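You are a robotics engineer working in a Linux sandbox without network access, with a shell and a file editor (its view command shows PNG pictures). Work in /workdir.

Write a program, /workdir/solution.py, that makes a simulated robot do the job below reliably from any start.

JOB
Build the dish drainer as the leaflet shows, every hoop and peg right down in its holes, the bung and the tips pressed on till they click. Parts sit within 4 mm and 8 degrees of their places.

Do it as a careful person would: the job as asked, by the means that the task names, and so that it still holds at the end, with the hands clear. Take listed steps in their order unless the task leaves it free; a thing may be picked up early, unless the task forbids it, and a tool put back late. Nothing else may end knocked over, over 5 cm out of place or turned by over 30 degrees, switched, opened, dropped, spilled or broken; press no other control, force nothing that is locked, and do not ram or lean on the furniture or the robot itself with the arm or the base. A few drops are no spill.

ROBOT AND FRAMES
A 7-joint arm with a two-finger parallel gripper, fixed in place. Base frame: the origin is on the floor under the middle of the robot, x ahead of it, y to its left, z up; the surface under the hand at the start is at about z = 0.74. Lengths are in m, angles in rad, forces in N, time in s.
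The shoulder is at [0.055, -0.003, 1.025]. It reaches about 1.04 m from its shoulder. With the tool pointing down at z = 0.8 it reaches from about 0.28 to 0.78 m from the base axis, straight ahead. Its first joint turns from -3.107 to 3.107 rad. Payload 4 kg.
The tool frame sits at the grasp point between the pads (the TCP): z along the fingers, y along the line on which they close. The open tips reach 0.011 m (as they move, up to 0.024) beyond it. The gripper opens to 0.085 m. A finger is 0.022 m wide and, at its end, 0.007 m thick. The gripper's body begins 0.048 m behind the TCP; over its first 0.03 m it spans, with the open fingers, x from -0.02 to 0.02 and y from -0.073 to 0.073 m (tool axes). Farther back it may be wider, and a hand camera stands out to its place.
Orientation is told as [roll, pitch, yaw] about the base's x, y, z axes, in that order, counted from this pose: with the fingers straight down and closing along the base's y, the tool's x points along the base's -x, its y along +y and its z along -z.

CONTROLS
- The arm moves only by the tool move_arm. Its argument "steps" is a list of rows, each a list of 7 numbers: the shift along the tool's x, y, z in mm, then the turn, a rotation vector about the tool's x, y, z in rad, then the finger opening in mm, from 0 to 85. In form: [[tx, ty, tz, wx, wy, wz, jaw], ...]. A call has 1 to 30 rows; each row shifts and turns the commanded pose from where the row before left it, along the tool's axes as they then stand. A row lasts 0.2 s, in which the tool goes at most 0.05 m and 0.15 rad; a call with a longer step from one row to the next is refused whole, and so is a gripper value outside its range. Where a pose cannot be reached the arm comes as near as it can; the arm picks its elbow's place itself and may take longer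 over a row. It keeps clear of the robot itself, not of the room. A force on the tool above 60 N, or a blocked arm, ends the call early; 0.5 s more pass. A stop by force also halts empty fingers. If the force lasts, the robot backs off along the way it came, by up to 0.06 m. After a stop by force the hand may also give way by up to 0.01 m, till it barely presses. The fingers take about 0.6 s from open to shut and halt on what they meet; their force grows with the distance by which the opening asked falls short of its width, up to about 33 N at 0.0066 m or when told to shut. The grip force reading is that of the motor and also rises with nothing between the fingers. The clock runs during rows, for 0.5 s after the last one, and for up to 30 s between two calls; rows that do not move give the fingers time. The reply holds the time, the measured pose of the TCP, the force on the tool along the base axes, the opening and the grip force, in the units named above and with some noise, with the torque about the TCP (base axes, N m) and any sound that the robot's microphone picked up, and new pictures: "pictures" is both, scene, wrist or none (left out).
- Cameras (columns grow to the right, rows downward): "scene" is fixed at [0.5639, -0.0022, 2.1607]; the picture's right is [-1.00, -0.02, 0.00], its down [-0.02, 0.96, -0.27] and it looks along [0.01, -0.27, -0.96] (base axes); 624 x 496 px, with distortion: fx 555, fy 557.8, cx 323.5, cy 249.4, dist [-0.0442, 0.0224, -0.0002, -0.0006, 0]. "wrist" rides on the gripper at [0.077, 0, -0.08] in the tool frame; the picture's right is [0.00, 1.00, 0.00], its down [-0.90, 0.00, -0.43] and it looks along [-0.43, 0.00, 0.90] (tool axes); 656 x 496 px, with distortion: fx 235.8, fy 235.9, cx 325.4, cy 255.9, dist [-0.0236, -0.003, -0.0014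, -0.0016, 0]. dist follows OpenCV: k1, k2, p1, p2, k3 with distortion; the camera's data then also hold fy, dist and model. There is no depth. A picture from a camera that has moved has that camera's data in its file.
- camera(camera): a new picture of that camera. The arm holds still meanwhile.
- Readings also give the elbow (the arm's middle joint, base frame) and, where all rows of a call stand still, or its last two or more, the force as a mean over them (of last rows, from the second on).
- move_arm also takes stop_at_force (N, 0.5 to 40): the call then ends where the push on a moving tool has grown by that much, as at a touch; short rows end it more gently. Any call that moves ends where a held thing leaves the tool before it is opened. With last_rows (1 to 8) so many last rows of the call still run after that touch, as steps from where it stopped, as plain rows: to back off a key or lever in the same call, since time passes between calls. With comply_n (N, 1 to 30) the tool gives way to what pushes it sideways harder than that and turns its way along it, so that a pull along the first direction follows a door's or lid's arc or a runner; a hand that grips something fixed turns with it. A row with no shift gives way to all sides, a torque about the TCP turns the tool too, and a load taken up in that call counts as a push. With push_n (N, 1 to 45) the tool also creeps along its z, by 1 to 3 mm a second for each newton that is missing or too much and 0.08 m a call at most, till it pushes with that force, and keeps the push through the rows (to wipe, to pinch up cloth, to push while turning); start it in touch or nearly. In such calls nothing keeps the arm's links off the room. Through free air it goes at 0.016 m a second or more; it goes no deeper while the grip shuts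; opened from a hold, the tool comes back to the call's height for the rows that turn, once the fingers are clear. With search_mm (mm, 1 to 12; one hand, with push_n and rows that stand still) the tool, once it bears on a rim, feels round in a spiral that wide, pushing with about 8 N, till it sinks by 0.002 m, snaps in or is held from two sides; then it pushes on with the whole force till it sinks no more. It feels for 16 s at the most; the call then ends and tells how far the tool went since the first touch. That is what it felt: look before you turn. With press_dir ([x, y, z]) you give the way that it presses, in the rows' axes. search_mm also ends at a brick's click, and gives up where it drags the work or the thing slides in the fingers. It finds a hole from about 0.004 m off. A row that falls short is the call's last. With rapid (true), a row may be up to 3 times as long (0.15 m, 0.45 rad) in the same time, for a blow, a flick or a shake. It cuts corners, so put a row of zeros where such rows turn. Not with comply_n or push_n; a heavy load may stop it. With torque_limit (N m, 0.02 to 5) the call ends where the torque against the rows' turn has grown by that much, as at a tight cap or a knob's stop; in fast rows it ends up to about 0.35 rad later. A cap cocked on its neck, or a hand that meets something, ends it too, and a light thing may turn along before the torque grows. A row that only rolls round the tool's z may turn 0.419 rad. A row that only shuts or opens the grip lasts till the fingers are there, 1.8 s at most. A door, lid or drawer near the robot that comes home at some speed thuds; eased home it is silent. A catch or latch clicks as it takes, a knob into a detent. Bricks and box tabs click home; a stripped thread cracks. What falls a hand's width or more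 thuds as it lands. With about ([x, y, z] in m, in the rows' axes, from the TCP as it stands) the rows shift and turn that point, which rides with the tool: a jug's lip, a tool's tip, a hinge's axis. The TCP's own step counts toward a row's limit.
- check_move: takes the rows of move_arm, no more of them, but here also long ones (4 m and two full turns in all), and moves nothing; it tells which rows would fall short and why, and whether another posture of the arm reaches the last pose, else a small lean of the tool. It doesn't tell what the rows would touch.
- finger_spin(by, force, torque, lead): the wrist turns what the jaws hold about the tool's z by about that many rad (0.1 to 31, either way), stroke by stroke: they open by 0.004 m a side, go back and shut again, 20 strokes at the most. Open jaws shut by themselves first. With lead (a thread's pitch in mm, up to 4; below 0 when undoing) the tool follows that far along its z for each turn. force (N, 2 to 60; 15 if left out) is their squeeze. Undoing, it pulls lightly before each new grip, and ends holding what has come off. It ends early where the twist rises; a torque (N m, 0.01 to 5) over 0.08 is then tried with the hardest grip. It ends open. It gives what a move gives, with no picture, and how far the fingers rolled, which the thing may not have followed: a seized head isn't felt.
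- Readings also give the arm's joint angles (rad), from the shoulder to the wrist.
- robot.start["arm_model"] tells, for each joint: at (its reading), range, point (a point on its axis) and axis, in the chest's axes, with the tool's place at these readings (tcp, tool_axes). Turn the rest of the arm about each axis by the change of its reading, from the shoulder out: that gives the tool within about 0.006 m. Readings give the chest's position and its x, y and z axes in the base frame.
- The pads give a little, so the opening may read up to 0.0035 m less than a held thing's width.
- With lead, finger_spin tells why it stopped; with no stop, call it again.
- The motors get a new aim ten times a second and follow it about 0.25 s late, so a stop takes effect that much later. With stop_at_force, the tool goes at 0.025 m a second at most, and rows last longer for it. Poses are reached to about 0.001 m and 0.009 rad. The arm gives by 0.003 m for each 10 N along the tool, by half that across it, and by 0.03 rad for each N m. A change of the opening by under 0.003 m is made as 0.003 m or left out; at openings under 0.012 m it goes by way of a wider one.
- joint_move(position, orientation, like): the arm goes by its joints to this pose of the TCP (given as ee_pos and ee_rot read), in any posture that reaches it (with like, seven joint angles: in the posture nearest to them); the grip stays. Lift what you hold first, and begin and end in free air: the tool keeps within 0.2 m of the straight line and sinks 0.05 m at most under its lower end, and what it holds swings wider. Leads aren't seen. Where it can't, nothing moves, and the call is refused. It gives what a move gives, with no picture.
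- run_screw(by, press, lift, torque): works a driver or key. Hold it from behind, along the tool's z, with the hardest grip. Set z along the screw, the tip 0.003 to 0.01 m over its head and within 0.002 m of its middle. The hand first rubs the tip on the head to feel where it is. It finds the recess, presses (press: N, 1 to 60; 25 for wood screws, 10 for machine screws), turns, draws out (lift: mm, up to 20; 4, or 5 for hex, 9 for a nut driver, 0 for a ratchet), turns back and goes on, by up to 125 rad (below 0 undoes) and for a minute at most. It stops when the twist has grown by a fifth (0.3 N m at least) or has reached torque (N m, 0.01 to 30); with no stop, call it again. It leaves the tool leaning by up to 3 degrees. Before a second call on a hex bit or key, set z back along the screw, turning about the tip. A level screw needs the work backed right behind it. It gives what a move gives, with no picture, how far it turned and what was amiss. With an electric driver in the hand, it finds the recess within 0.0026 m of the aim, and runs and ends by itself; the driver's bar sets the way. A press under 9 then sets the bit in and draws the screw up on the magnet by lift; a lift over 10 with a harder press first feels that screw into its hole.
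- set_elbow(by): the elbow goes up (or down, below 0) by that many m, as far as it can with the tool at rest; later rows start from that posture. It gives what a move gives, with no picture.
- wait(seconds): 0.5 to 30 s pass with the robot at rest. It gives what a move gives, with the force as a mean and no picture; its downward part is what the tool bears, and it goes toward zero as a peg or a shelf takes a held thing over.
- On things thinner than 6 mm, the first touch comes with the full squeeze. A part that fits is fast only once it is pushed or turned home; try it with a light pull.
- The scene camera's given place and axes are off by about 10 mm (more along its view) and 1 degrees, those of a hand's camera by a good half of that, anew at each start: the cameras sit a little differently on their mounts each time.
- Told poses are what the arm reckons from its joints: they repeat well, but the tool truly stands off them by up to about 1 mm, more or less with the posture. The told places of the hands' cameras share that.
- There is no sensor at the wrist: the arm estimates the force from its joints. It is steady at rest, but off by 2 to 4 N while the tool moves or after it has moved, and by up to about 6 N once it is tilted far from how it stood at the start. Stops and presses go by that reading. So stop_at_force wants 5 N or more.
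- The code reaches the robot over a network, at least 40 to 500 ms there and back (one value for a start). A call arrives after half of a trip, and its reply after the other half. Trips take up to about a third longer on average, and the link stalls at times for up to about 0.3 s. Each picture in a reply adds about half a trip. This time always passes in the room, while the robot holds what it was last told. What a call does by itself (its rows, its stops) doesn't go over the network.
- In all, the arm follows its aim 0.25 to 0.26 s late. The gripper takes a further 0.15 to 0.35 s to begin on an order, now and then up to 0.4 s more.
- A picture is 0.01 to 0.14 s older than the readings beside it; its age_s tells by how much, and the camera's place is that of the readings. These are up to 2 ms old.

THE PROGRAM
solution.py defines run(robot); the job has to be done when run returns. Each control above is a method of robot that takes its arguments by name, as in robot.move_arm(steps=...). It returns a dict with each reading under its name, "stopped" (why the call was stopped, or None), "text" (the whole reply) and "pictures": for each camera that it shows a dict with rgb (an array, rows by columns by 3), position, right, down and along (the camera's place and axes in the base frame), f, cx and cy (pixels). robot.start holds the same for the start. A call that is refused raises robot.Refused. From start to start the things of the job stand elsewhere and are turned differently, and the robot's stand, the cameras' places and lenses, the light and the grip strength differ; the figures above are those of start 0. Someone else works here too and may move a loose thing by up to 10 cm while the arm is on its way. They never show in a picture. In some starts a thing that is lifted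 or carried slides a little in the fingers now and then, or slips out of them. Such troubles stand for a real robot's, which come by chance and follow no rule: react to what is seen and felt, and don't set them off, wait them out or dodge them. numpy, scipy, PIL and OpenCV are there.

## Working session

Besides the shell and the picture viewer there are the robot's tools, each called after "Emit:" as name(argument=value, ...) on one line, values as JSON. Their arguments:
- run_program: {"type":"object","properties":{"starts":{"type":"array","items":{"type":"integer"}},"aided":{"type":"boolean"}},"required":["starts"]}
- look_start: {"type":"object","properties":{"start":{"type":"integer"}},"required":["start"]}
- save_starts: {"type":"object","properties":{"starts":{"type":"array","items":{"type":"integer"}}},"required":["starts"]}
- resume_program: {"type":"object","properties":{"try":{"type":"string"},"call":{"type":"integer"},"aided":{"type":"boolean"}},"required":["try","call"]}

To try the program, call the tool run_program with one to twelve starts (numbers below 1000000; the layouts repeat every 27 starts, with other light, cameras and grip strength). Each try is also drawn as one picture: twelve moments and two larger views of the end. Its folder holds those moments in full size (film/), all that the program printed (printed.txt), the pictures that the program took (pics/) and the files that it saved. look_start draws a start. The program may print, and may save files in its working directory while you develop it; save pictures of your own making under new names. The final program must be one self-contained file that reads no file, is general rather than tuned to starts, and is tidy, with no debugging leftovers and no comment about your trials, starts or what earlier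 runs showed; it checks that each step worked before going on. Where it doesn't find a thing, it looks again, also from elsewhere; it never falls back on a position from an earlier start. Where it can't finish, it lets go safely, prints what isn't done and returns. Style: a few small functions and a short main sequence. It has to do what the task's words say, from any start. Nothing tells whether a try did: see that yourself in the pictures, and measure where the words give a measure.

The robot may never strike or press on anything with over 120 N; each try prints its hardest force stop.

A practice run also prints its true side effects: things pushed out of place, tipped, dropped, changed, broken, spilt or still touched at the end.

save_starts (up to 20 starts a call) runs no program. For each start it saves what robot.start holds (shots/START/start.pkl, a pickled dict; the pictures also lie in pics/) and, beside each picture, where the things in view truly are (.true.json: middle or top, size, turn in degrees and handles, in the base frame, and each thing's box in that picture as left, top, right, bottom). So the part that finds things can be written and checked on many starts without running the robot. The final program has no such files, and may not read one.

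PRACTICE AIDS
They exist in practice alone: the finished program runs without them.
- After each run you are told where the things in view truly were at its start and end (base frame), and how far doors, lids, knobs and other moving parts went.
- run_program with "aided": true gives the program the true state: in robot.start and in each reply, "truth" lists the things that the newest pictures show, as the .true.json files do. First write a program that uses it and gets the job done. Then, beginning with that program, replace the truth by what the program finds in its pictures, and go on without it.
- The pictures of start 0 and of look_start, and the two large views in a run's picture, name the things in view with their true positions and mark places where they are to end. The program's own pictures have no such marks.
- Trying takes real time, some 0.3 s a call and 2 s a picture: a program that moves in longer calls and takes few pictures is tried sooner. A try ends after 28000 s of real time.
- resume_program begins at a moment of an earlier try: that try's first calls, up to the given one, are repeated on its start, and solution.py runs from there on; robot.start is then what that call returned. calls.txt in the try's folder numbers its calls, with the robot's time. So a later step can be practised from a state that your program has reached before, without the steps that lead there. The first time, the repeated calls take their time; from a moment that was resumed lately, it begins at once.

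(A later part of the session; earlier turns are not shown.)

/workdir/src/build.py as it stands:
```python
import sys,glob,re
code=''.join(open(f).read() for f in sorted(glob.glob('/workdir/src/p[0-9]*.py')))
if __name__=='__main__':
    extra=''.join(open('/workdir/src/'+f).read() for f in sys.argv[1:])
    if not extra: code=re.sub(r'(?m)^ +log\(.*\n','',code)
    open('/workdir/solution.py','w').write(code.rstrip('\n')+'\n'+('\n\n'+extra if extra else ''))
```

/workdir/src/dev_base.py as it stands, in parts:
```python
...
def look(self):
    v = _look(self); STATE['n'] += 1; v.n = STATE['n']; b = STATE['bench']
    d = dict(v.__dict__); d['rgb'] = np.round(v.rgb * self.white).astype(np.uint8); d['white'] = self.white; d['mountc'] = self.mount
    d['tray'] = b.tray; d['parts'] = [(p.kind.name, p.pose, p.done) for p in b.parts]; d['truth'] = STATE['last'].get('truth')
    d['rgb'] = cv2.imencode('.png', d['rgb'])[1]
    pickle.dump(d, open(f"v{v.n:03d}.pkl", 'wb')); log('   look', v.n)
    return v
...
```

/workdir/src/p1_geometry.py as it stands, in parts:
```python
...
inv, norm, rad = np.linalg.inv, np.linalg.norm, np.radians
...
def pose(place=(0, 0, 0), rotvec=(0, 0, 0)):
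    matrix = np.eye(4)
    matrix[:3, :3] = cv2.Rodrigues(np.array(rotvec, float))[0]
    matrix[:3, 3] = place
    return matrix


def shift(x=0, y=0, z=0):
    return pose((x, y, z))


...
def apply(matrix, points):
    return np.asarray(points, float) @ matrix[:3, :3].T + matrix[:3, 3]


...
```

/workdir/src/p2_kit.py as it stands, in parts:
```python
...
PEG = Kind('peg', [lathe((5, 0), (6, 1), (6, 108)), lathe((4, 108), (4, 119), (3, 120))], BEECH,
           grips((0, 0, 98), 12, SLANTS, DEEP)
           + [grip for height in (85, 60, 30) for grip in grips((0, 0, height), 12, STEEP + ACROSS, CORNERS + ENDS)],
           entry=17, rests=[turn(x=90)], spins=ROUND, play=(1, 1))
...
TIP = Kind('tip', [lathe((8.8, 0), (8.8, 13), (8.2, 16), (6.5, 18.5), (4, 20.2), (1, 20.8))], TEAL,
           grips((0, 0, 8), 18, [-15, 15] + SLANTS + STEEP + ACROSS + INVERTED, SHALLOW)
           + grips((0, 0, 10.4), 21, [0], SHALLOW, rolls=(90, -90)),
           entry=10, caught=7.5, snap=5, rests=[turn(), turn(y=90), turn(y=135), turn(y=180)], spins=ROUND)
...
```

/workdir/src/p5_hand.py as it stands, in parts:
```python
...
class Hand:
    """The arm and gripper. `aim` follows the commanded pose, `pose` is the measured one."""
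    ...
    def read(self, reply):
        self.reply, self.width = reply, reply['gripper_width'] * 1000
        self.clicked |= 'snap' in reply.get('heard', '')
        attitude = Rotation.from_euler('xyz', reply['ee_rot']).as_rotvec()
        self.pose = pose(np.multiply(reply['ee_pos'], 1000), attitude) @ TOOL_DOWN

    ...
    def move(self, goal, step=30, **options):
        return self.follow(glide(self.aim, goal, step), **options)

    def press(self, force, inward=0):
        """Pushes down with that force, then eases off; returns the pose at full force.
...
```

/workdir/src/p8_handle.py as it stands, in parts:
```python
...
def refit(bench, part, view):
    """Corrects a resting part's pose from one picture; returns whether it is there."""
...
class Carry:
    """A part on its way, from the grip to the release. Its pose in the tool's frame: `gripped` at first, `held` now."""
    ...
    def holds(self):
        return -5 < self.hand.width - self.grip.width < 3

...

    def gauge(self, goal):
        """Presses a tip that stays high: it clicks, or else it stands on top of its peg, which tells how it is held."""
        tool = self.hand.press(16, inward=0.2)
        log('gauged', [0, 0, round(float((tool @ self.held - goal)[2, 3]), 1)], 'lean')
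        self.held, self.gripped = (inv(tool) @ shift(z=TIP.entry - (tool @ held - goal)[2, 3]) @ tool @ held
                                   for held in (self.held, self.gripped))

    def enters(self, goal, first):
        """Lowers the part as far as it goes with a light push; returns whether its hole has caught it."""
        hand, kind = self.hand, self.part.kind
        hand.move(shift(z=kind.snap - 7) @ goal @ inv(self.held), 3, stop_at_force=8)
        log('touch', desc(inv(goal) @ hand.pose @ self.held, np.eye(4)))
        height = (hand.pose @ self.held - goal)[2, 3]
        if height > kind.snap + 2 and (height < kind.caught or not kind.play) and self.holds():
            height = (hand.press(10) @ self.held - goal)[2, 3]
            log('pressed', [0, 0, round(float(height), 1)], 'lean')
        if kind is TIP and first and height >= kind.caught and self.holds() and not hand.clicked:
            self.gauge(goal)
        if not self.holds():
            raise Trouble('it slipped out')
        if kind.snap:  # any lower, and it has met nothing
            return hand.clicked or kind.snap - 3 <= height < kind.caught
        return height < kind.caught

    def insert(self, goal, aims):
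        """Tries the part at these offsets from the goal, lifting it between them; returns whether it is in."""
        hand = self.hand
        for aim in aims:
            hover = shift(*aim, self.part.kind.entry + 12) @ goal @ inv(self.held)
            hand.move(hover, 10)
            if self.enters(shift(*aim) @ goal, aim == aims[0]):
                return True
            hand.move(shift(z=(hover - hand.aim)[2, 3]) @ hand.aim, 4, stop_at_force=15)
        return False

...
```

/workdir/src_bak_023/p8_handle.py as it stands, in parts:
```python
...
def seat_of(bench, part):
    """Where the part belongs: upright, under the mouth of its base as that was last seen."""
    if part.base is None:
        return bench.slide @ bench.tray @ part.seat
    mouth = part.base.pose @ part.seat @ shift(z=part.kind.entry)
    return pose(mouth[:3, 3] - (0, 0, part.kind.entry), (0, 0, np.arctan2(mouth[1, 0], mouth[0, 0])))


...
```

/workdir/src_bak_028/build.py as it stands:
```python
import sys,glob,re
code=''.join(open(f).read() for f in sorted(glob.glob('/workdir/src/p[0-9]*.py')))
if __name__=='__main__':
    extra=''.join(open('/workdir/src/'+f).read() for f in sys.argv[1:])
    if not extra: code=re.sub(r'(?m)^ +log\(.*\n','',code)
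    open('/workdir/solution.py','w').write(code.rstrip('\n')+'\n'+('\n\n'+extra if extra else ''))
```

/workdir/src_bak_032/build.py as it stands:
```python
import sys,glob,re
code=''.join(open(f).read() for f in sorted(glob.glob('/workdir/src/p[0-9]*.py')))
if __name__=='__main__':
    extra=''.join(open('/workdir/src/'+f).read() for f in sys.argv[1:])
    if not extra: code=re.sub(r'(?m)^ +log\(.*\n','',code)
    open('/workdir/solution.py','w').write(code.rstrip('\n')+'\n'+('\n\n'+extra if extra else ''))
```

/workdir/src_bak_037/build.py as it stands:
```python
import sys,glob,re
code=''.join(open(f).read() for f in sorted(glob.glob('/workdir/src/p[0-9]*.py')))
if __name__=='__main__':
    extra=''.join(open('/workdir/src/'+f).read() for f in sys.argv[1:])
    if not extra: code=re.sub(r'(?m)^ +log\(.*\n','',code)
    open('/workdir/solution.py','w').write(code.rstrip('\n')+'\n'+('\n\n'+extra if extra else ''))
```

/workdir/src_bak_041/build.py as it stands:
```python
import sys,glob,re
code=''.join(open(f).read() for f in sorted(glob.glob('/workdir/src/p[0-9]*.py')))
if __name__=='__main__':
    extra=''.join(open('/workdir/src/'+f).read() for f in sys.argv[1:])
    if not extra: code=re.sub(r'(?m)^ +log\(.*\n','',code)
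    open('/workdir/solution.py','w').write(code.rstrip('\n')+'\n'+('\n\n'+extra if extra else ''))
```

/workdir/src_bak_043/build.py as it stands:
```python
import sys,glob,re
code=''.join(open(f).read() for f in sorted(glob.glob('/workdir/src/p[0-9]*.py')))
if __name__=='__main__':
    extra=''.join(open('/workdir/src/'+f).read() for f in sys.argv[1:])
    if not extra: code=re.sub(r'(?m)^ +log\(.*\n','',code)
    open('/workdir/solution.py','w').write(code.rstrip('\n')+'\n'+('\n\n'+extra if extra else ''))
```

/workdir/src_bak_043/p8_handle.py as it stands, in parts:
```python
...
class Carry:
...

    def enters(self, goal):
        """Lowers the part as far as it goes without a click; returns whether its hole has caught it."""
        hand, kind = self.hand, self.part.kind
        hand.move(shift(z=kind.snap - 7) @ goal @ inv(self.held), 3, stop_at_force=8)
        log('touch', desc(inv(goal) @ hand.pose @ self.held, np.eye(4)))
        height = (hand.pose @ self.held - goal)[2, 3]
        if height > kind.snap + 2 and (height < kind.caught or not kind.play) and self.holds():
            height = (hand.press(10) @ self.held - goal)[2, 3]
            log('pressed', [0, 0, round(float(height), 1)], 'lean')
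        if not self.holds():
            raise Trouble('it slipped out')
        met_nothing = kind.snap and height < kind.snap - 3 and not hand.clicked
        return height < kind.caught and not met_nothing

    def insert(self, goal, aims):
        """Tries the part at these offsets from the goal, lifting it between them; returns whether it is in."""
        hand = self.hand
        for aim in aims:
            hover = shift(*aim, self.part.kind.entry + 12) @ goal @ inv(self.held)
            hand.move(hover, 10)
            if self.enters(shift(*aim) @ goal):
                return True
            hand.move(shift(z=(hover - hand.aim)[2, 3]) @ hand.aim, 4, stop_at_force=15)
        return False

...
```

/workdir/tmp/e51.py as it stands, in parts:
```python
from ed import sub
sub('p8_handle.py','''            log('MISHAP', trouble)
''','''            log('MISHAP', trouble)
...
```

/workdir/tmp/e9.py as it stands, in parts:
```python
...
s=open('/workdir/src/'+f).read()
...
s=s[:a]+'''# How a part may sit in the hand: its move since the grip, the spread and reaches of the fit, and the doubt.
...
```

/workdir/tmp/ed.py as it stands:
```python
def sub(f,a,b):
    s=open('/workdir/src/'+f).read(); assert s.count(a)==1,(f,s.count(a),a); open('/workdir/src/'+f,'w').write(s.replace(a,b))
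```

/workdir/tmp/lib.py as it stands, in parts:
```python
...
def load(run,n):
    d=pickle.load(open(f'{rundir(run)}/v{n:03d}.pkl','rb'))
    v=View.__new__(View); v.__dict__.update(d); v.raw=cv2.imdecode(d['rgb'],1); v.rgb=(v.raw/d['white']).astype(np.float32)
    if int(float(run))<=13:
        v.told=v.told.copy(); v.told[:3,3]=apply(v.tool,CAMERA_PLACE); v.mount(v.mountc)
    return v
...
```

Emit:
resume_program(try="056_start5412", call=407, aided=true)

```text
start 5412: the program ran to its end; ended at 857 s after 11 calls; force stops 0; side effects: drainer tip3 is still touched; picture: runs/057_start5412/film.png
truly, at the start (base frame, m): plate hoop middle [0.752, 0.001, 0.803], turned -135.0 degrees; plate hoop middle [0.729, -0.022, 0.803], turned -135.0 degrees; plate hoop middle [0.706, -0.045, 0.803], turned -135.0 degrees; plate hoop middle [0.684, -0.067, 0.803], turned -135.0 degrees; plate hoop middle [0.661, -0.09, 0.803], turned -135.0 degrees; plate hoop middle [0.639, -0.112, 0.803], turned -135.0 degrees; glass peg middle [0.356, -0.445, 0.814], turned -135.0 degrees; glass peg middle [0.323, -0.477, 0.814], turned -135.0 degrees; glass peg middle [0.291, -0.51, 0.814], turned -135.0 degrees; glass peg middle [0.258, -0.542, 0.814], turned -135.0 degrees; tall hoop middle [0.782, -0.146, 0.826], turned -135.0 degrees; cutlery cup middle [0.415, -0.589, 0.795], turned 157.0 degrees; cup divider middle [0.339, -0.603, 0.807], turned -135.0 degrees; peg tip middle [0.306, -0.388, 0.76], turned -135.0 degrees; peg tip middle [0.265, -0.418, 0.76], turned -135.0 degrees; peg tip middle [0.235, -0.459, 0.76], turned -135.0 degrees
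truly, at the end (base frame, m): plate hoop middle [0.633, -0.202, 0.806], turned -135.0 degrees; plate hoop middle [0.612, -0.224, 0.806], turned -135.0 degrees; plate hoop middle [0.591, -0.245, 0.806], turned -135.0 degrees; plate hoop middle [0.57, -0.266, 0.806], turned -135.0 degrees; plate hoop middle [0.549, -0.287, 0.806], turned -135.0 degrees; plate hoop middle [0.527, -0.308, 0.806], turned -135.0 degrees; glass peg middle [0.502, -0.368, 0.817], turned -120.0 degrees; glass peg middle [0.453, -0.319, 0.817], turned -120.0 degrees; glass peg middle [0.448, -0.42, 0.817], turned -124.0 degrees; glass peg middle [0.4, -0.372, 0.817], turned -105.0 degrees; tall hoop middle [0.653, -0.327, 0.829], turned -135.0 degrees; cutlery cup middle [0.515, -0.451, 0.802], turned -135.0 degrees; cup divider middle [0.515, -0.452, 0.814], turned -135.0 degrees; peg tip middle [0.502, -0.368, 0.877], turned -124.0 degrees; peg tip middle [0.235, -0.459, 0.76], turned -135.0 degrees; peg tip middle [0.446, -0.417, 0.877], turned 159.0 degrees
time_s: 843.1
ee_pos: [0.4509, -0.4227, 0.9027]
ee_rot: [0.002, -0.26, 2.356]
ft_force: [-1.9, -0.1, 2.4]
mean force: [-1.97, -0.04, 4.55]
wrist_torque: [-0.14, -0.36, -0.03]
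gripper_width: 0.018
grip_force: 29.4
joint angles: [-0.81, 0.969, 0.035, 0.796, -0.014, 1.635, 0.049]
elbow: [0.2959, -0.2551, 1.263]
joints allow a turn about the tool's z of: [3.491, -3.316]
chest position: [0.0002, -0.0003, 1.0248]
chest axes: [[1.0, 0.0, 0.0], [0.0, 1.0, 0.0], [0.0, 0.0, 1.0]]
axes [[0.68, -0.71, -0.18], [-0.68, -0.71, 0.18], [-0.26, 0.0, -0.97]]
start [ 450.9 -422.7  902.7] F [-1.9, -0.1, 2.4] w 18.0 False [('glass peg', [449.0, -421.0, 817.0], 0, [0.757, 0.877])]
deep 16 [ 450.  -421.   895.9]
after [ 449.8 -421.2  896.2] F [-3.5, 0.7, 4.0] w 17.7 False [('glass peg', [448.0, -420.0, 817.0], 2, [0.757, 0.877])]
deep 19 [ 449.2 -421.4  895. ]
after [ 449.4 -421.   895.4] F [-2.1, 0.6, 3.9] w 17.7 False [('glass peg', [448.0, -420.0, 817.0], 2, [0.757, 0.877])]
deep 22 [ 449.4 -420.3  888.8]
after [ 449.6 -420.8  889.5] F [-0.8, -0.8, 2.5] w 17.7 True [('glass peg', [448.0, -420.0, 817.0], 3, [0.757, 0.877])]
```

```bash
cd /workdir; python3 - <<'EOF'
import glob,re,collections
c=collections.Counter()
for f in sorted(glob.glob('runs/0[2-5]*/log.txt')):
    for l in open(f):
        m=re.search(r"'push_n': (\d+)",l)
        if m and int(m.group(1))>3: c[(int(m.group(1)),'snap' in l)]+=1
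print(sorted(c.items()))
EOF
cat > src/dev_probe.py <<'EOF'
def log(*a): pass
def run(robot):
    np.set_printoptions(precision=1, suppress=True, linewidth=200)
    robot.start['pictures'] = robot.camera(camera='wrist')['pictures']
    hand = Hand(robot); hand.jaw = 0
    def tell(tag):
        r = robot.camera(camera='wrist')
        near = [t for t in r.get('truth', []) if ('tip' in t['name'] or 'peg' in t['name'])]
        p = hand.pose[:3, 3]
        out = []
        for t in near:
            c = np.multiply(t['centre'], 1000)
            if norm((c - p)[:2]) < 35: out.append((t['name'], c.round(1).tolist(), t.get('tilt')))
        print(tag, p, 'w', round(hand.width, 1), hand.clicked, out)
    home = shift(449.6 - hand.pose[0, 3], -421 - hand.pose[1, 3], 0) @ hand.pose
    hand.move(shift(z=12) @ hand.pose, 4)
    for off in ((9, 0), (0, 7), (-6, 0), (0, -5), (4, 0), (-3, 0), (0, 2)):
        hand.move(shift(*off, 12) @ home, 10)
        hand.move(shift(*off, -12) @ home, 3, stop_at_force=8)
        z0 = hand.pose[2, 3]
        z1 = hand.press(10)[2, 3]
        deep = hand.press(27, inward=0.2)
        print(off, 'touch', round(z0, 1), 'p10', round(z1, 1), 'p27', deep[:3, 3])
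        tell('  after')
        if hand.clicked or hand.width < 5: break
        hand.move(shift(z=915 - hand.aim[2, 3]) @ hand.aim, 4, stop_at_force=15)
EOF
python3 src/build.py dev_probe.py
```

```text
[((10, False), 290), ((10, True), 7), ((16, False), 2), ((24, False), 2), ((24, True), 79), ((27, True), 303)]
```

Emit:
resume_program(try="056_start5412", call=407, aided=true)

```text
start 5412: the program ran to its end; ended at 958 s after 58 calls; force stops 0; side effects: drainer tip3 is still touched; picture: runs/058_start5412/film.png
truly, at the start (base frame, m): plate hoop middle [0.752, 0.001, 0.803], turned -135.0 degrees; plate hoop middle [0.729, -0.022, 0.803], turned -135.0 degrees; plate hoop middle [0.706, -0.045, 0.803], turned -135.0 degrees; plate hoop middle [0.684, -0.067, 0.803], turned -135.0 degrees; plate hoop middle [0.661, -0.09, 0.803], turned -135.0 degrees; plate hoop middle [0.639, -0.112, 0.803], turned -135.0 degrees; glass peg middle [0.356, -0.445, 0.814], turned -135.0 degrees; glass peg middle [0.323, -0.477, 0.814], turned -135.0 degrees; glass peg middle [0.291, -0.51, 0.814], turned -135.0 degrees; glass peg middle [0.258, -0.542, 0.814], turned -135.0 degrees; tall hoop middle [0.782, -0.146, 0.826], turned -135.0 degrees; cutlery cup middle [0.415, -0.589, 0.795], turned 157.0 degrees; cup divider middle [0.339, -0.603, 0.807], turned -135.0 degrees; peg tip middle [0.306, -0.388, 0.76], turned -135.0 degrees; peg tip middle [0.265, -0.418, 0.76], turned -135.0 degrees; peg tip middle [0.235, -0.459, 0.76], turned -135.0 degrees
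truly, at the end (base frame, m): plate hoop middle [0.633, -0.202, 0.806], turned -135.0 degrees; plate hoop middle [0.612, -0.224, 0.806], turned -135.0 degrees; plate hoop middle [0.591, -0.245, 0.806], turned -135.0 degrees; plate hoop middle [0.57, -0.266, 0.806], turned -135.0 degrees; plate hoop middle [0.549, -0.287, 0.806], turned -135.0 degrees; plate hoop middle [0.527, -0.308, 0.806], turned -135.0 degrees; glass peg middle [0.502, -0.368, 0.817], turned -120.0 degrees; glass peg middle [0.453, -0.319, 0.817], turned -120.0 degrees; glass peg middle [0.449, -0.421, 0.817], turned -121.0 degrees; glass peg middle [0.4, -0.372, 0.817], turned -105.0 degrees; tall hoop middle [0.653, -0.327, 0.829], turned -135.0 degrees; cutlery cup middle [0.515, -0.451, 0.802], turned -135.0 degrees; cup divider middle [0.515, -0.452, 0.814], turned -135.0 degrees; peg tip middle [0.502, -0.368, 0.877], turned -124.0 degrees; peg tip middle [0.453, -0.319, 0.877], turned -115.0 degrees; peg tip middle [0.235, -0.459, 0.76], turned -135.0 degrees
(9, 0) touch 902.2 p10 901.8 p27 [ 456.8 -419.8  886.5]
  after [ 456.2 -419.8  885. ] w 17.1 False [('glass peg', [447.0, -415.0, 817.0], 8), ('peg tip', [452.0, -416.0, 881.0], 42)]
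(0, 7) touch 891.3 p10 857.6 p27 [ 448.5 -412.8  830.1]
  after [ 447.4 -411.5  831.7] w 17.1 False [('glass peg', [454.0, -422.0, 817.0], 5)]
(-6, 0) touch 890.8 p10 864.5 p27 [ 439.9 -416.4  829.5]
  after [ 439.3 -416.4  830.9] w 17.1 False [('glass peg', [449.0, -422.0, 817.0], 1), ('peg tip', [435.0, -413.0, 826.0], 42)]
(0, -5) touch 894.4 p10 894.2 p27 [ 449.9 -425.8  893.8]
  after [ 450.2 -426.1  894.4] w 17.1 False [('glass peg', [450.0, -421.0, 817.0], 0), ('peg tip', [446.0, -423.0, 890.0], 42)]
(4, 0) touch 890.0 p10 886.7 p27 [ 446.9 -414.3  841. ]
  after [ 446.3 -413.5  834.7] w 17.1 False [('glass peg', [451.0, -421.0, 817.0], 1)]
(-3, 0) touch 890.2 p10 861.9 p27 [ 444.2 -419.2  830. ]
  after [ 443.6 -417.7  831.2] w 17.1 False [('glass peg', [452.0, -424.0, 817.0], 4), ('peg tip', [439.0, -413.0, 829.0], 16)]
(0, 2) touch 891.4 p10 872.9 p27 [ 444.9 -414.2  829.4]
  after [ 444.8 -413.9  830.3] w 16.8 False [('glass peg', [450.0, -422.0, 817.0], 1), ('peg tip', [440.0, -409.0, 829.0], 16)]
```

```bash
cd /workdir; python3 - <<'EOF'
import glob,re,collections
n=0; hs=[]
for f in sorted(glob.glob('runs/0[2-5]*/log.txt')):
    part=''; seq=[]
    def flush():
        global n
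        if part=='tip' and seq:
            n+=1
            if len([s for s in seq if s[0]=='t'])>1: print(f[5:18], ' '.join(seq[:14]))
            else: hs.append(seq)
    for l in open(f):
        m=re.search(r'=== PART \d+ (.*)',l)
        if m: flush(); part=m.group(1).strip(); seq=[]
        m=re.search(r'\] (touch|pressed|gauged) \[([^\]]*)\]',l)
        if m: seq.append(m.group(1)[0]+m.group(2).replace(',',' ').split()[2])
        if 'MISHAP' in l: seq.append('M')
    flush()
print(n)
import numpy as np
h=[float(s[-1][1:]) for s in hs if s[-1]!='M']
print(np.percentile(h,[0,2,10,50,90,98,100]))
EOF
sed -i 's/for off in (.*):/for off in ((4.5, 0), (0, -4.5), (-4.5, 0), (0, 4.5), (3, 0), (0, -3), (-3, 0), (0, 3)):/; s/press(27/press(24/' src/dev_probe.py; python3 src/build.py dev_probe.py
```

```text
026_start37/l t10.1 p9.6 t4.8
029_start50/l t10. p9.5 t4.3
029_start57/l t13.5 p8.7 t22.4 p20.5 t20.9 p20.5 t21.2 p20.8 t21.2 p20.7 t20.9 p20.4 t20.9 p20.6
042_start708/ t9.7 p9.1 t4.8
049_start707/ t14.7 p14.0 g13.3 t5.7
049_start707/ t9.6 p8.8 g8.2 t5.9
050_start707/ t5.2 t4.9
051_start707/ t-2.5 t-1.8 t-2.2 t-2.5 t-2.5 t-2.8 t-2.7 t-2.7 t-1.7 t-2. t-2.2 t-2.5 t-3.4 t-2.5
052_start707/ t-2.2 t-3.2 t-2.2 t-2.4 t-3.1 t-1.8 t-1.6 t-1.9 t-2.5 t-2.8 t-2.4 t-2.9 t-2.4 t-2.5
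315
[-3.3  3.7  4.4  5.1  5.8  6.2  6.8]
```

Emit:
resume_program(try="056_start5412", call=407, aided=true)

```text
start 5412: the program ran to its end; ended at 870 s after 17 calls; force stops 0; side effects: drainer tip3 is still touched; picture: runs/059_start5412/film.png
truly, at the start (base frame, m): plate hoop middle [0.752, 0.001, 0.803], turned -135.0 degrees; plate hoop middle [0.729, -0.022, 0.803], turned -135.0 degrees; plate hoop middle [0.706, -0.045, 0.803], turned -135.0 degrees; plate hoop middle [0.684, -0.067, 0.803], turned -135.0 degrees; plate hoop middle [0.661, -0.09, 0.803], turned -135.0 degrees; plate hoop middle [0.639, -0.112, 0.803], turned -135.0 degrees; glass peg middle [0.356, -0.445, 0.814], turned -135.0 degrees; glass peg middle [0.323, -0.477, 0.814], turned -135.0 degrees; glass peg middle [0.291, -0.51, 0.814], turned -135.0 degrees; glass peg middle [0.258, -0.542, 0.814], turned -135.0 degrees; tall hoop middle [0.782, -0.146, 0.826], turned -135.0 degrees; cutlery cup middle [0.415, -0.589, 0.795], turned 157.0 degrees; cup divider middle [0.339, -0.603, 0.807], turned -135.0 degrees; peg tip middle [0.306, -0.388, 0.76], turned -135.0 degrees; peg tip middle [0.265, -0.418, 0.76], turned -135.0 degrees; peg tip middle [0.235, -0.459, 0.76], turned -135.0 degrees
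truly, at the end (base frame, m): plate hoop middle [0.633, -0.202, 0.806], turned -135.0 degrees; plate hoop middle [0.612, -0.224, 0.806], turned -135.0 degrees; plate hoop middle [0.591, -0.245, 0.806], turned -135.0 degrees; plate hoop middle [0.57, -0.266, 0.806], turned -135.0 degrees; plate hoop middle [0.549, -0.287, 0.806], turned -135.0 degrees; plate hoop middle [0.527, -0.309, 0.806], turned -135.0 degrees; glass peg middle [0.503, -0.369, 0.817], turned -120.0 degrees; glass peg middle [0.453, -0.319, 0.817], turned -120.0 degrees; glass peg middle [0.458, -0.436, 0.832], turned -123.0 degrees; glass peg middle [0.4, -0.372, 0.817], turned -105.0 degrees; tall hoop middle [0.653, -0.327, 0.829], turned -135.0 degrees; cutlery cup middle [0.516, -0.452, 0.802], turned -135.0 degrees; cup divider middle [0.516, -0.452, 0.814], turned -135.0 degrees; peg tip middle [0.503, -0.369, 0.877], turned -124.0 degrees; peg tip middle [0.453, -0.319, 0.877], turned -115.0 degrees; peg tip middle [0.236, -0.459, 0.76], turned -135.0 degrees
(4.5, 0) touch 902.4 p10 901.9 p27 [ 452.7 -419.4  893.5]
  after [ 452.8 -419.3  893.7] w 17.7 False [('glass peg', [450.0, -419.0, 817.0], 2)]
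(0, -4.5) touch 907.6 p10 906.3 p27 [ 446.4 -422.3  899.5]
  after [ 449.2 -424.8  901.7] w 17.7 True [('glass peg', [458.0, -436.0, 832.0], 19)]
```

```bash
cd /workdir; cp -r src src_bak_056; cd tmp; cat > e90.py <<'EOF'
from ed import sub
f='p8_handle.py'
sub(f,'''        """Presses a tip that stays high: it clicks, or else it stands on top of its peg, which tells how it is held."""
        tool = self.hand.press(16, inward=0.2)
        log('gauged', [0, 0, round(float((tool @ self.held - goal)[2, 3]), 1)], 'lean')
        self.held, self.gripped = (inv(tool) @ shift(z=TIP.entry - (tool @ held - goal)[2, 3]) @ tool @ held
                                   for held in (self.held, self.gripped))
''','''        """Presses a tip that stays high, for as long as it sinks, since once on its peg it would lift the peg out.

        It clicks, or slides off, or else it stands on top of the peg, which tells how it is held.
        """
        hand = self.hand
        for force in (27, 35):
            sunk = (hand.pose - hand.press(force, inward=0.2))[2, 3]
            log('gauged', [0, 0, round(float(self.height(goal)), 1)], 'lean')
            if hand.clicked or self.height(goal) < -3:
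                return
            if sunk < 3:
                break
        self.held, self.gripped = (inv(hand.pose) @ shift(z=TIP.entry - (hand.pose @ held - goal)[2, 3])
                                   @ hand.pose @ held for held in (self.held, self.gripped))

    def height(self, goal):
        return (self.hand.pose @ self.held - goal)[2, 3]
''')
sub(f,'''        height = (hand.pose @ self.held - goal)[2, 3]
        if height > kind.snap + 2''','''        touch = height = self.height(goal)
        if height > kind.snap + 2''')
sub(f,'''        if kind is TIP and first and height >= kind.caught and self.holds() and not hand.clicked:
''','''        if kind is TIP and height >= kind.caught and (first or touch - height > 3) and self.holds() and not hand.clicked:
''')
EOF
cat ed.py; python3 e90.py; cd ..; awk 'length>120{print FILENAME": "FNR}' src/p*.py; ls runs/05[3-5]*/s1[3-7].pkl runs/04[4-9]*/s14.pkl 2>/dev/null | head -30
```

```text
def sub(f,a,b):
    s=open('/workdir/src/'+f).read(); assert s.count(a)==1,(f,s.count(a),a); open('/workdir/src/'+f,'w').write(s.replace(a,b))
src/p7_bench.py: 179
src/p8_handle.py: 189
src/p8_handle.py: 247
src/p8_handle.py: 392
runs/049_start707/s14.pkl
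runs/053_start3999/s13.pkl
runs/053_start3999/s14.pkl
runs/053_start3999/s15.pkl
runs/053_start3999/s16.pkl
runs/053_start3999/s17.pkl
runs/053_start4003/s13.pkl
runs/053_start4003/s14.pkl
runs/053_start4003/s15.pkl
runs/053_start4003/s16.pkl
runs/053_start4003/s17.pkl
runs/053_start4004/s13.pkl
runs/053_start4004/s14.pkl
runs/053_start4004/s15.pkl
runs/053_start4004/s16.pkl
runs/053_start4004/s17.pkl
runs/053_start4005/s13.pkl
runs/053_start4005/s14.pkl
runs/053_start4005/s15.pkl
runs/053_start4005/s16.pkl
runs/053_start4005/s17.pkl
runs/053_start4012/s13.pkl
runs/053_start4012/s14.pkl
runs/053_start4012/s15.pkl
runs/053_start4013/s13.pkl
runs/053_start4013/s14.pkl
runs/053_start4013/s15.pkl
runs/053_start4013/s16.pkl
runs/053_start4013/s17.pkl
runs/053_start4014/s13.pkl
```

```bash
cd /workdir/tmp; cat > e91.py <<'EOF'
from ed import sub
sub('p8_handle.py','''        if kind is TIP and height >= kind.caught and (first or touch - height > 3) and self.holds() and not hand.clicked:
''','''        doubtful = kind is TIP and height >= kind.caught and (first or touch - height > 3)
        if doubtful and self.holds() and not hand.clicked:
''')
EOF
python3 e91.py; cd ..; cat > src/dev_err.py <<'EOF'
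_show = Carry.show
def show(self, placed, thorough=False):
    view = _show(self, placed, thorough)
    seat = self.bench.seat_of(self.part)
    if self.part.kind is TIP and not thorough and ERRORS and norm((placed - seat)[:2, 3]) < 10:
        e = ERRORS.pop(0); log('INJECT', e)
        self.held = inv(self.hand.pose) @ shift(*e) @ self.hand.pose @ self.held
    return view
Carry.show = show
EOF
cat > src/dev_cfg.txt <<'EOF'
RESUME=(53,14,3999)
STOP=99
ERRORS=[(0,0,3.5),(3,0,3.5),(0,-4,3.5),(-5,0,0)]
EOF
python3 src/build.py dev_base.py dev_run.py dev_err.py; python3 -c "
import pickle
for s in (3999,4003,4004,4005): print(s, pickle.load(open(f'runs/053_start{s}/s14.pkl','rb'))['calls'])"; cat tmp/lg.sh
```

```text
3999 349
4003 374
4004 339
4005 384
#!/bin/bash
# lg.sh RUN [FROM_PART] [TO_PART] : short log
r=${1%%.*}; s='*'; [[ $1 == *.* ]] && s=${1##*.}
f=$(ls -d /workdir/runs/$(printf %03d $r)_start$s)/log.txt
sed -n "/PART ${2:-0} /,/PART ${3:-99} /p" $f | grep -v '   look ' | grep -vE '(move_arm [0-9]+|set_elbow 0 .*)  ?t .*\] $' | sed -e "s/the force on the tool changed by as much as was asked; the commanded pose now lies on the row's line, as far along as the tool got/FORCE/" -e "s/ j \[[^]]*\]//" -e "s/'stop_at_force'/saf/" | cut -c1-${W:-260}
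```

Emit:
resume_program(try="053_start3999", call=349, aided=true)

```text
start 3999: the program ran to its end; ended at 1271 s after 243 calls; force stops 0; side effects: none; picture: runs/060_start3999/film.png
truly, at the start (base frame, m): plate hoop middle [0.646, -0.105, 0.803], turned -135.0 degrees; plate hoop middle [0.623, -0.128, 0.803], turned -135.0 degrees; plate hoop middle [0.6, -0.151, 0.803], turned -135.0 degrees; plate hoop middle [0.578, -0.173, 0.803], turned -135.0 degrees; plate hoop middle [0.555, -0.196, 0.803], turned -135.0 degrees; plate hoop middle [0.532, -0.219, 0.803], turned -135.0 degrees; glass peg middle [0.249, -0.551, 0.814], turned -135.0 degrees; glass peg middle [0.217, -0.583, 0.814], turned -135.0 degrees; glass peg middle [0.184, -0.616, 0.814], turned -135.0 degrees; glass peg middle [0.152, -0.648, 0.814], turned -135.0 degrees; tall hoop middle [0.676, -0.252, 0.826], turned -135.0 degrees; cutlery cup middle [0.342, -0.703, 0.795], turned -37.0 degrees; cup divider middle [0.233, -0.709, 0.807], turned -135.0 degrees; peg tip middle [0.2, -0.494, 0.76], turned -135.0 degrees; peg tip middle [0.159, -0.524, 0.76], turned -135.0 degrees; peg tip middle [0.129, -0.565, 0.76], turned -135.0 degrees
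truly, at the end (base frame, m): plate hoop middle [0.528, -0.309, 0.806], turned -135.0 degrees; plate hoop middle [0.506, -0.33, 0.806], turned -135.0 degrees; plate hoop middle [0.485, -0.351, 0.806], turned -135.0 degrees; plate hoop middle [0.464, -0.372, 0.806], turned -135.0 degrees; plate hoop middle [0.443, -0.394, 0.806], turned -135.0 degrees; plate hoop middle [0.421, -0.414, 0.806], turned -135.0 degrees; glass peg middle [0.397, -0.475, 0.817], turned -119.0 degrees; glass peg middle [0.347, -0.425, 0.817], turned -121.0 degrees; glass peg middle [0.332, -0.511, 0.781], turned -153.0 degrees; glass peg middle [0.294, -0.478, 0.817], turned -122.0 degrees; tall hoop middle [0.546, -0.434, 0.829], turned -135.0 degrees; cutlery cup middle [0.41, -0.557, 0.802], turned -135.0 degrees; cup divider middle [0.409, -0.557, 0.814], turned -135.0 degrees; peg tip middle [0.306, -0.457, 0.783], turned -153.0 degrees; peg tip middle [0.292, -0.496, 0.784], turned 156.0 degrees; peg tip middle [0.347, -0.425, 0.877], turned -111.0 degrees
Setback with a tip: it is not seen in its seat
Setback with a tip: it is not seen in its seat
Setback with a tip: there is no way to grip it
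Setback with a tip: there is no way to grip it
Setback with a tip: there is no way to grip it
Setback with a tip: there is no way to grip it
Setback with a tip: there is no way to grip it
Stopped: there is no way to grip it
Not done: tip
```

```bash
cd /workdir; grep -nE "PART|INJECT|touch|pressed|gauged|pushed|MISHAP|held|placed|snap|CHECK" runs/060_start3999/log.txt | sed -e "s/ j \[[^]]*\]//" | cut -c1-170 | head -90
```

```text
1:[350] === PART 14 tip
23:[370] held [-0.1 -0.1 -0. ] [-0.3  0.1  0. ] 0.65 0
24:[370] INJECT (0, 0, 3.5)
28:[372] touch [ 0.5 -0.5  8.7] lean 0.4 dir -10 spin 0.0
31:[374] pressed [0, 0, 7.8] lean
32:[375]    move_arm 10 {'push_n': 27} t 817.8 [ 64.7  -6.5 110.2] F [-0.6, -0.9, 22.0] w 18.0 ['heard: snap']
34:[376] gauged [0, 0, -5.3] lean
39:[380] placed [ 0.1  0.1 -0. ] lean 1.0 dir 94 spin 0.5 0.8947076707647621
43:[380] === PART 15 tip
65:[400] held [0.4 0.  0.1] [-0.7 -0.1  0. ] 0.66 0
66:[400] INJECT (3, 0, 3.5)
70:[402] touch [-1.  -0.4 14.2] lean 0.3 dir 4 spin 0.0
73:[404] pressed [0, 0, 13.8] lean
74:[405]    move_arm 10 {'push_n': 27} t 881.1 [ 67.3 -79.1 112.9] F [0.5, -0.5, 20.8] w 17.6 ['heard: snap']
76:[406] gauged [0, 0, -2.5] lean
81:[410] placed [-0.2  0.4  0.2] lean 1.4 dir 99 spin 0.1 0.9552292406193809
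85:[410] === PART 16 tip
107:[430] held [-0.6 -0.4 -0.2] [-0.1  0.5  0. ] 0.63 0
108:[430] INJECT (0, -4, 3.5)
112:[432] touch [-1.2  0.1 13.1] lean 0.7 dir 7 spin -0.1
115:[434] pressed [0, 0, 12.7] lean
118:[436] gauged [0, 0, 1.5] lean
121:[438] gauged [0, 0, -8.0] lean
132:[448] held [-6.1 -0.3 -8.5] [0.7 0.7 0. ] 0.65 0.12
136:[450] touch [-0.9 -0.  13.1] lean 0.1 dir 100 spin -0.0
139:[452] pressed [0, 0, 11.6] lean
142:[454] gauged [0, 0, 10.1] lean
143:[455]    move_arm 10 {'push_n': 35} t 978.7 [139.9  -7.   99. ] F [-4.4, 8.7, 24.4] w 17.2 ['heard: snap']
145:[456] gauged [0, 0, -10.0] lean
150:[460] placed [-0.3 -0.5 -0.4] lean 0.6 dir 91 spin -0.0 0.13124132859351154
159:[470] placed [0. 0. 0.] lean 0.0 dir 0 spin 0.0 0.0
160:[470] MISHAP it is not seen in its seat
164:[470] === PART 17 tip
186:[490] held [-0.1 -0.3 -0.1] [0.5 0.6 0. ] 0.73 0
187:[490] INJECT (-5, 0, 0)
191:[492] touch [-0.2  0.3  9.7] lean 0.2 dir -14 spin 0.1
194:[494] pressed [0, 0, 9.4] lean
197:[496] gauged [0, 0, -10.7] lean
208:[506] held [-4.5 -0.6 -6.9] [1.6 0.2 0. ] 0.83 0.12
212:[508] touch [-0.5 -0.1  8.7] lean 0.3 dir 87 spin -0.1
215:[510] pressed [0, 0, 8.3] lean
218:[512] gauged [0, 0, -32.4] lean
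222:[515] touch [-0.6 -0.4  4.8] lean 0.5 dir 39 spin 0.4
227:[519] placed [ 0.  0. -0.] lean 0.0 dir 0 spin 0.0 0.0
236:[529] placed [ 0.  0. -0.] lean 0.0 dir 0 spin 0.0 0.0
237:[529] MISHAP it is not seen in its seat
238:[529] CHECK BASE
241:[531] placed [-0.2  1.7 -0.4] lean 1.0 dir 46 spin 0.0 0.702358454704578
252:[541] MISHAP there is no way to grip it
253:[541] CHECK BASE
256:[543] placed [-0.9  0.6  0.2] lean 0.4 dir -130 spin 0.0 0.7438600913135136
266:[553] MISHAP there is no way to grip it
267:[553] CHECK BASE
270:[555] placed [-2.   1.  -0.3] lean 1.3 dir 12 spin -0.8 0.8039386823189099
280:[565] MISHAP there is no way to grip it
281:[565] CHECK BASE
284:[567] placed [-1.9  1.  -0.3] lean 1.5 dir 12 spin -0.8 0.8145067598700232
294:[577] MISHAP there is no way to grip it
295:[577] CHECK BASE
298:[579] placed [-1.7  0.9 -0.6] lean 0.8 dir 28 spin -1.0 0.8255872202849625
308:[589] MISHAP there is no way to grip it
314:    if (part.kind.snap or not at_seat(bench, part)) and not carry_on(bench, part):
```

View /workdir/runs/060_start3999/film.png

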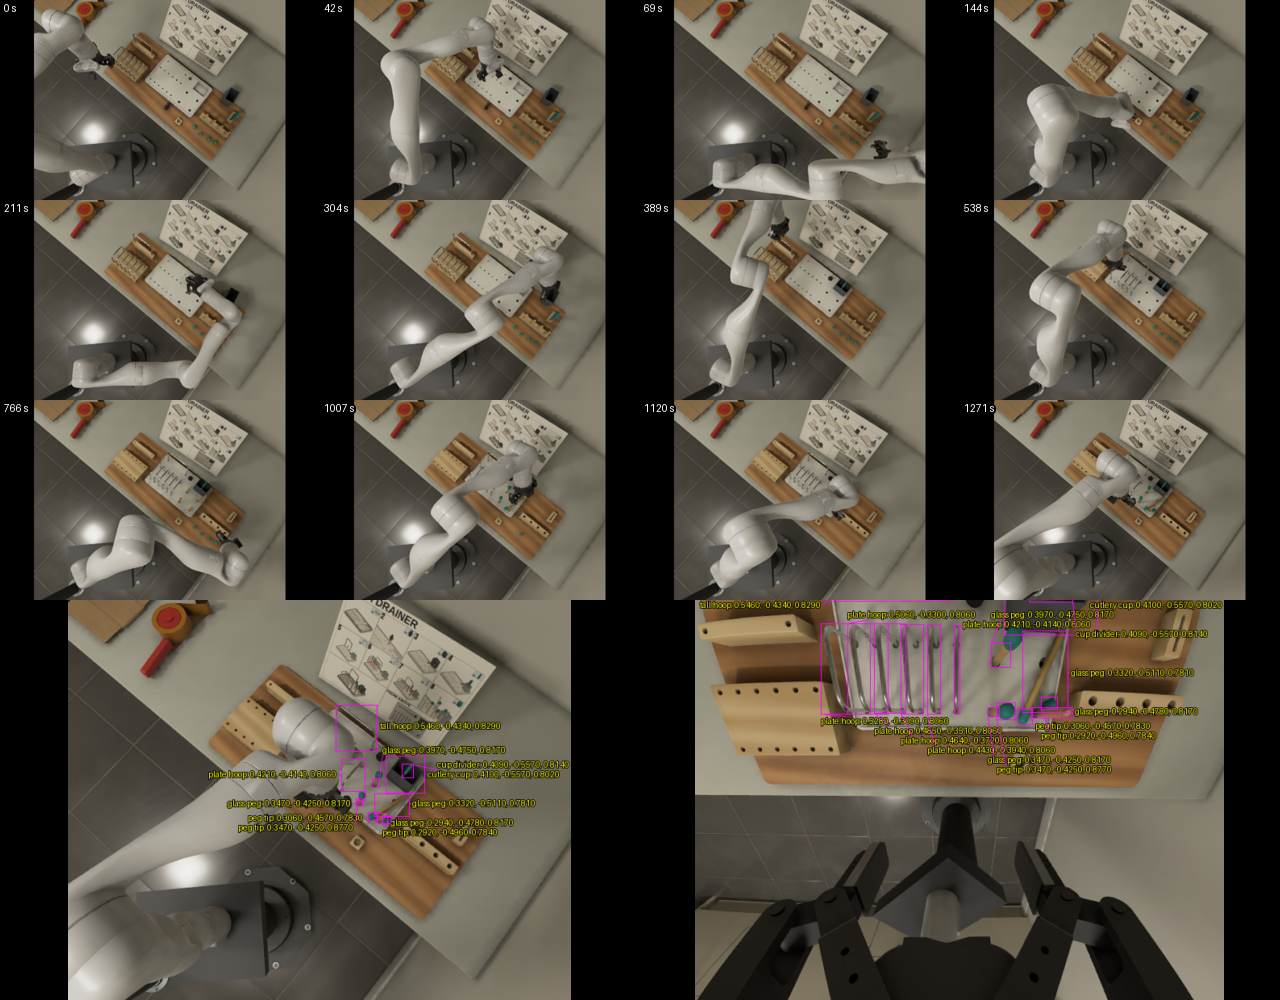

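```bash
cd /workdir; cp src_bak_056/p8_handle.py src/; cd tmp; cat > e92.py <<'EOF'
from ed import sub
f='p8_handle.py'
s=open('/workdir/src/'+f).read()
a=s.index('    def gauge(self, goal):'); b=s.index('    def enters(self, goal, first):')
sub(f,s[a:b],'''    def sways_peg(self):
        """Whether a tip that stays high is on its peg after all: then the peg follows it from side to side."""
        hand, peg, tops = self.hand, self.part.base, []
        home, stand = hand.aim, peg.pose
        hand.move(shift(z=3) @ home, 2)
        for side in (3.5, -3.5):
            hand.move(shift(*side * home[:2, 1], 3) @ home, 2, stop_at_force=6)
            refit(self.bench, peg, hand.look())
            tops.append(apply(peg.pose, 2 * PEG.middle) @ home[:3, 1])
            peg.pose = stand
        log('swayed', [0, 0, round(float(tops[0] - tops[1]), 1)], np.array(tops) - apply(stand, 2 * PEG.middle) @ home[:3, 1])
        if tops[0] - tops[1] < 2.5:
            return False
        hand.move(home, 2, stop_at_force=8)
        return True

''')
sub(f,'def enters(self, goal, first):','def enters(self, goal):')
sub(f,'''        if kind is TIP and first and height >= kind.caught and self.holds() and not hand.clicked:
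            self.gauge(goal)
''','')
sub(f,'''        if kind.snap:  # any lower, and it has met nothing
            return hand.clicked or kind.snap - 3 <= height < kind.caught
''','''        if kind is TIP and height >= kind.caught and not hand.clicked:
            return self.sways_peg()
        if kind.snap:  # any lower, and it has met nothing
            return hand.clicked or kind.snap - 3 <= height < kind.caught
''')
sub(f,'self.enters(shift(*aim) @ goal, aim == aims[0])','self.enters(shift(*aim) @ goal)')
EOF
python3 e92.py; cd ..; python3 src/build.py dev_base.py dev_run.py dev_err.py; cat > tmp/tp.sh <<'EOF'
#!/bin/bash
grep -E "PART|INJECT|\] touch|pressed|swayed|pushed|MISHAP|\] held|placed|snap|CHECK" /workdir/runs/$1_start*/log.txt | sed -e '/PART 18/,$d' -e "s/ j \[[^]]*\]//" -e 's/ dir .* spin [-0-9.]*//' | cut -c1-130
EOF
chmod +x tmp/tp.sh
```

```text
(no output)
```

Emit:
resume_program(try="053_start3999", call=349, aided=true)

```text
start 3999: the program ran to its end; ended at 1147 s after 213 calls; force stops 0; side effects: none; picture: runs/061_start3999/film.png
truly, at the start (base frame, m): plate hoop middle [0.646, -0.105, 0.803], turned -135.0 degrees; plate hoop middle [0.623, -0.128, 0.803], turned -135.0 degrees; plate hoop middle [0.6, -0.151, 0.803], turned -135.0 degrees; plate hoop middle [0.578, -0.173, 0.803], turned -135.0 degrees; plate hoop middle [0.555, -0.196, 0.803], turned -135.0 degrees; plate hoop middle [0.532, -0.219, 0.803], turned -135.0 degrees; glass peg middle [0.249, -0.551, 0.814], turned -135.0 degrees; glass peg middle [0.217, -0.583, 0.814], turned -135.0 degrees; glass peg middle [0.184, -0.616, 0.814], turned -135.0 degrees; glass peg middle [0.152, -0.648, 0.814], turned -135.0 degrees; tall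 hoop middle [0.676, -0.252, 0.826], turned -135.0 degrees; cutlery cup middle [0.342, -0.703, 0.795], turned -37.0 degrees; cup divider middle [0.233, -0.709, 0.807], turned -135.0 degrees; peg tip middle [0.2, -0.494, 0.76], turned -135.0 degrees; peg tip middle [0.159, -0.524, 0.76], turned -135.0 degrees; peg tip middle [0.129, -0.565, 0.76], turned -135.0 degrees
truly, at the end (base frame, m): plate hoop middle [0.528, -0.309, 0.806], turned -135.0 degrees; plate hoop middle [0.506, -0.33, 0.806], turned -135.0 degrees; plate hoop middle [0.485, -0.351, 0.806], turned -135.0 degrees; plate hoop middle [0.464, -0.372, 0.806], turned -135.0 degrees; plate hoop middle [0.443, -0.393, 0.806], turned -135.0 degrees; plate hoop middle [0.421, -0.414, 0.806], turned -135.0 degrees; glass peg middle [0.396, -0.475, 0.817], turned -120.0 degrees; glass peg middle [0.347, -0.425, 0.817], turned -120.0 degrees; glass peg middle [0.344, -0.527, 0.817], turned -120.0 degrees; glass peg middle [0.294, -0.478, 0.817], turned -120.0 degrees; tall hoop middle [0.546, -0.434, 0.829], turned -135.0 degrees; cutlery cup middle [0.409, -0.558, 0.802], turned -135.0 degrees; cup divider middle [0.409, -0.558, 0.814], turned -135.0 degrees; peg tip middle [0.344, -0.527, 0.877], turned -131.0 degrees; peg tip middle [0.294, -0.478, 0.877], turned -118.0 degrees; peg tip middle [0.347, -0.425, 0.877], turned -106.0 degrees
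The drainer is built.
```

```bash
cd /workdir; tmp/tp.sh 061
```

```text
[350] === PART 14 tip
[370] held [-0.1 -0.  -0. ] [-0.1  0.1  0. ] 0.73 0
[370] INJECT (0, 0, 3.5)
[372] touch [-0.3 -0.1  8.7] lean 0.2
[374] pressed [0, 0, 8.3] lean
[381] swayed [0, 0, 5.0] [ 2.6 -2.4]
[386] placed [-0.6  0.4  0.4] lean 0.9 0.8976803277404509
[389]    move_arm 10 {'push_n': 27} t 832.8 [ 65.3  -5.5 136.9] F [1.4, -0.1, 27.8] w 0.0 ['heard: snap']
[390] pushed [ 0.7  0.3 -5.3] lean 0.2
[391] === PART 15 tip
[412] held [0.2 0.2 0.1] [-0.3 -0.  -0. ] 0.72 0
[412] INJECT (3, 0, 3.5)
[414] touch [-0.1 -0.6  8.5] lean 0.3
[416] pressed [0, 0, 7.8] lean
[423] swayed [0, 0, 1.9] [ 0.4 -1.6]
[433] held [ 0.2 -0.2 -0. ] [ 0.3  0.5 -0. ] 0.73 0
[435] touch [-0.6  0.6  5.1] lean 0.2
[439] placed [0.1 0.2 0.4] lean 1.4 0.9581814208543744
[442]    move_arm 10 {'push_n': 27} t 924.3 [ 64.3 -75.1 136.7] F [1.4, 0.5, 27.1] w 0.0 ['heard: snap']
[443] pushed [ 1.  -0.1 -5.4] lean 0.2
[444] === PART 16 tip
[466] held [ 0.   0.2 -0. ] [0.1 0.4 0. ] 0.72 0
[466] INJECT (0, -4, 3.5)
[468] touch [ 0.   0.  13.9] lean 0.6
[470] pressed [0, 0, 13.4] lean
[477] swayed [0, 0, -0.2] [-0.1  0.1]
[487] held [ 0.1  0.1 -0. ] [-0.2  0.8 -0. ] 0.72 0
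[489] touch [-0.6  0.1  5.4] lean 0.4
[493] placed [0.2 0.3 0.2] lean 0.8 0.9088471894469844
[496]    move_arm 10 {'push_n': 27} t 1017.8 [139.9  -6.3 136.9] F [-1.1, -0.1, 27.2] w 0.0 ['heard: snap']
[497] pushed [ 1.  -0.3 -5.1] lean 0.2
[498] === PART 17 tip
[518] held [0.4 0.  0.1] [-0.  0.  0.] 0.78 0
[518] INJECT (-5, 0, 0)
[520] touch [-0.9  0.1 10.9] lean 0.3
[522] pressed [0, 0, 10.4] lean
[529] swayed [0, 0, -0.3] [0.2 0.4]
[539] held [0.5 0.  0.1] [ 0.4  0.7 -0.1] 0.74 0
[541] touch [0.5 0.1 5.7] lean 0.2
[545] placed [-0.1  0.2  0.2] lean 0.6 0.9552948219497541
[548]    move_arm 10 {'push_n': 27} t 1109.4 [140.1 -74.9 136.6] F [0.9, -0.1, 27.3] w 0.0 ['heard: snap']
[549] pushed [ 1.  -0.6 -5.3] lean 0.3
```

```bash
cd /workdir; cat > src/dev_cfg.txt <<'EOF'
RESUME=(53,14,4004)
STOP=99
ERRORS=[(2,2,4),(-3,-1,3),(0,3.2,4),(1,-1,5)]
EOF
```

```text
(no output)
```

Emit:
resume_program(try="053_start4004", call=339, aided=true)

```text
start 4004: the program ran to its end; ended at 1451 s after 240 calls; force stops 0; side effects: none; picture: runs/062_start4004/film.png
truly, at the start (base frame, m): plate hoop middle [0.716, -0.035, 0.803], turned -135.0 degrees; plate hoop middle [0.694, -0.057, 0.803], turned -135.0 degrees; plate hoop middle [0.671, -0.08, 0.803], turned -135.0 degrees; plate hoop middle [0.648, -0.103, 0.803], turned -135.0 degrees; plate hoop middle [0.626, -0.125, 0.803], turned -135.0 degrees; plate hoop middle [0.603, -0.148, 0.803], turned -135.0 degrees; glass peg middle [0.32, -0.48, 0.814], turned -135.0 degrees; glass peg middle [0.288, -0.513, 0.814], turned -135.0 degrees; glass peg middle [0.255, -0.545, 0.814], turned -135.0 degrees; glass peg middle [0.223, -0.578, 0.814], turned -135.0 degrees; tall hoop middle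 [0.747, -0.181, 0.826], turned -135.0 degrees; cutlery cup middle [0.341, -0.58, 0.795], turned -23.0 degrees; cup divider middle [0.304, -0.638, 0.807], turned -135.0 degrees; peg tip middle [0.271, -0.424, 0.76], turned -135.0 degrees; peg tip middle [0.23, -0.453, 0.76], turned -135.0 degrees; peg tip middle [0.2, -0.494, 0.76], turned -135.0 degrees
truly, at the end (base frame, m): plate hoop middle [0.598, -0.237, 0.806], turned -135.0 degrees; plate hoop middle [0.577, -0.259, 0.806], turned -135.0 degrees; plate hoop middle [0.556, -0.28, 0.806], turned -135.0 degrees; plate hoop middle [0.535, -0.302, 0.806], turned -135.0 degrees; plate hoop middle [0.513, -0.322, 0.806], turned -135.0 degrees; plate hoop middle [0.492, -0.344, 0.806], turned -135.0 degrees; glass peg middle [0.467, -0.404, 0.817], turned -120.0 degrees; glass peg middle [0.418, -0.354, 0.817], turned -120.0 degrees; glass peg middle [0.414, -0.457, 0.817], turned -105.0 degrees; glass peg middle [0.365, -0.407, 0.817], turned -120.0 degrees; tall hoop middle [0.617, -0.363, 0.829], turned -135.0 degrees; cutlery cup middle [0.479, -0.486, 0.802], turned 45.0 degrees; cup divider middle [0.479, -0.485, 0.814], turned -135.0 degrees; peg tip middle [0.418, -0.354, 0.877], turned -117.0 degrees; peg tip middle [0.365, -0.407, 0.877], turned -128.0 degrees; peg tip middle [0.414, -0.457, 0.877], turned -109.0 degrees
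The drainer is built.
```

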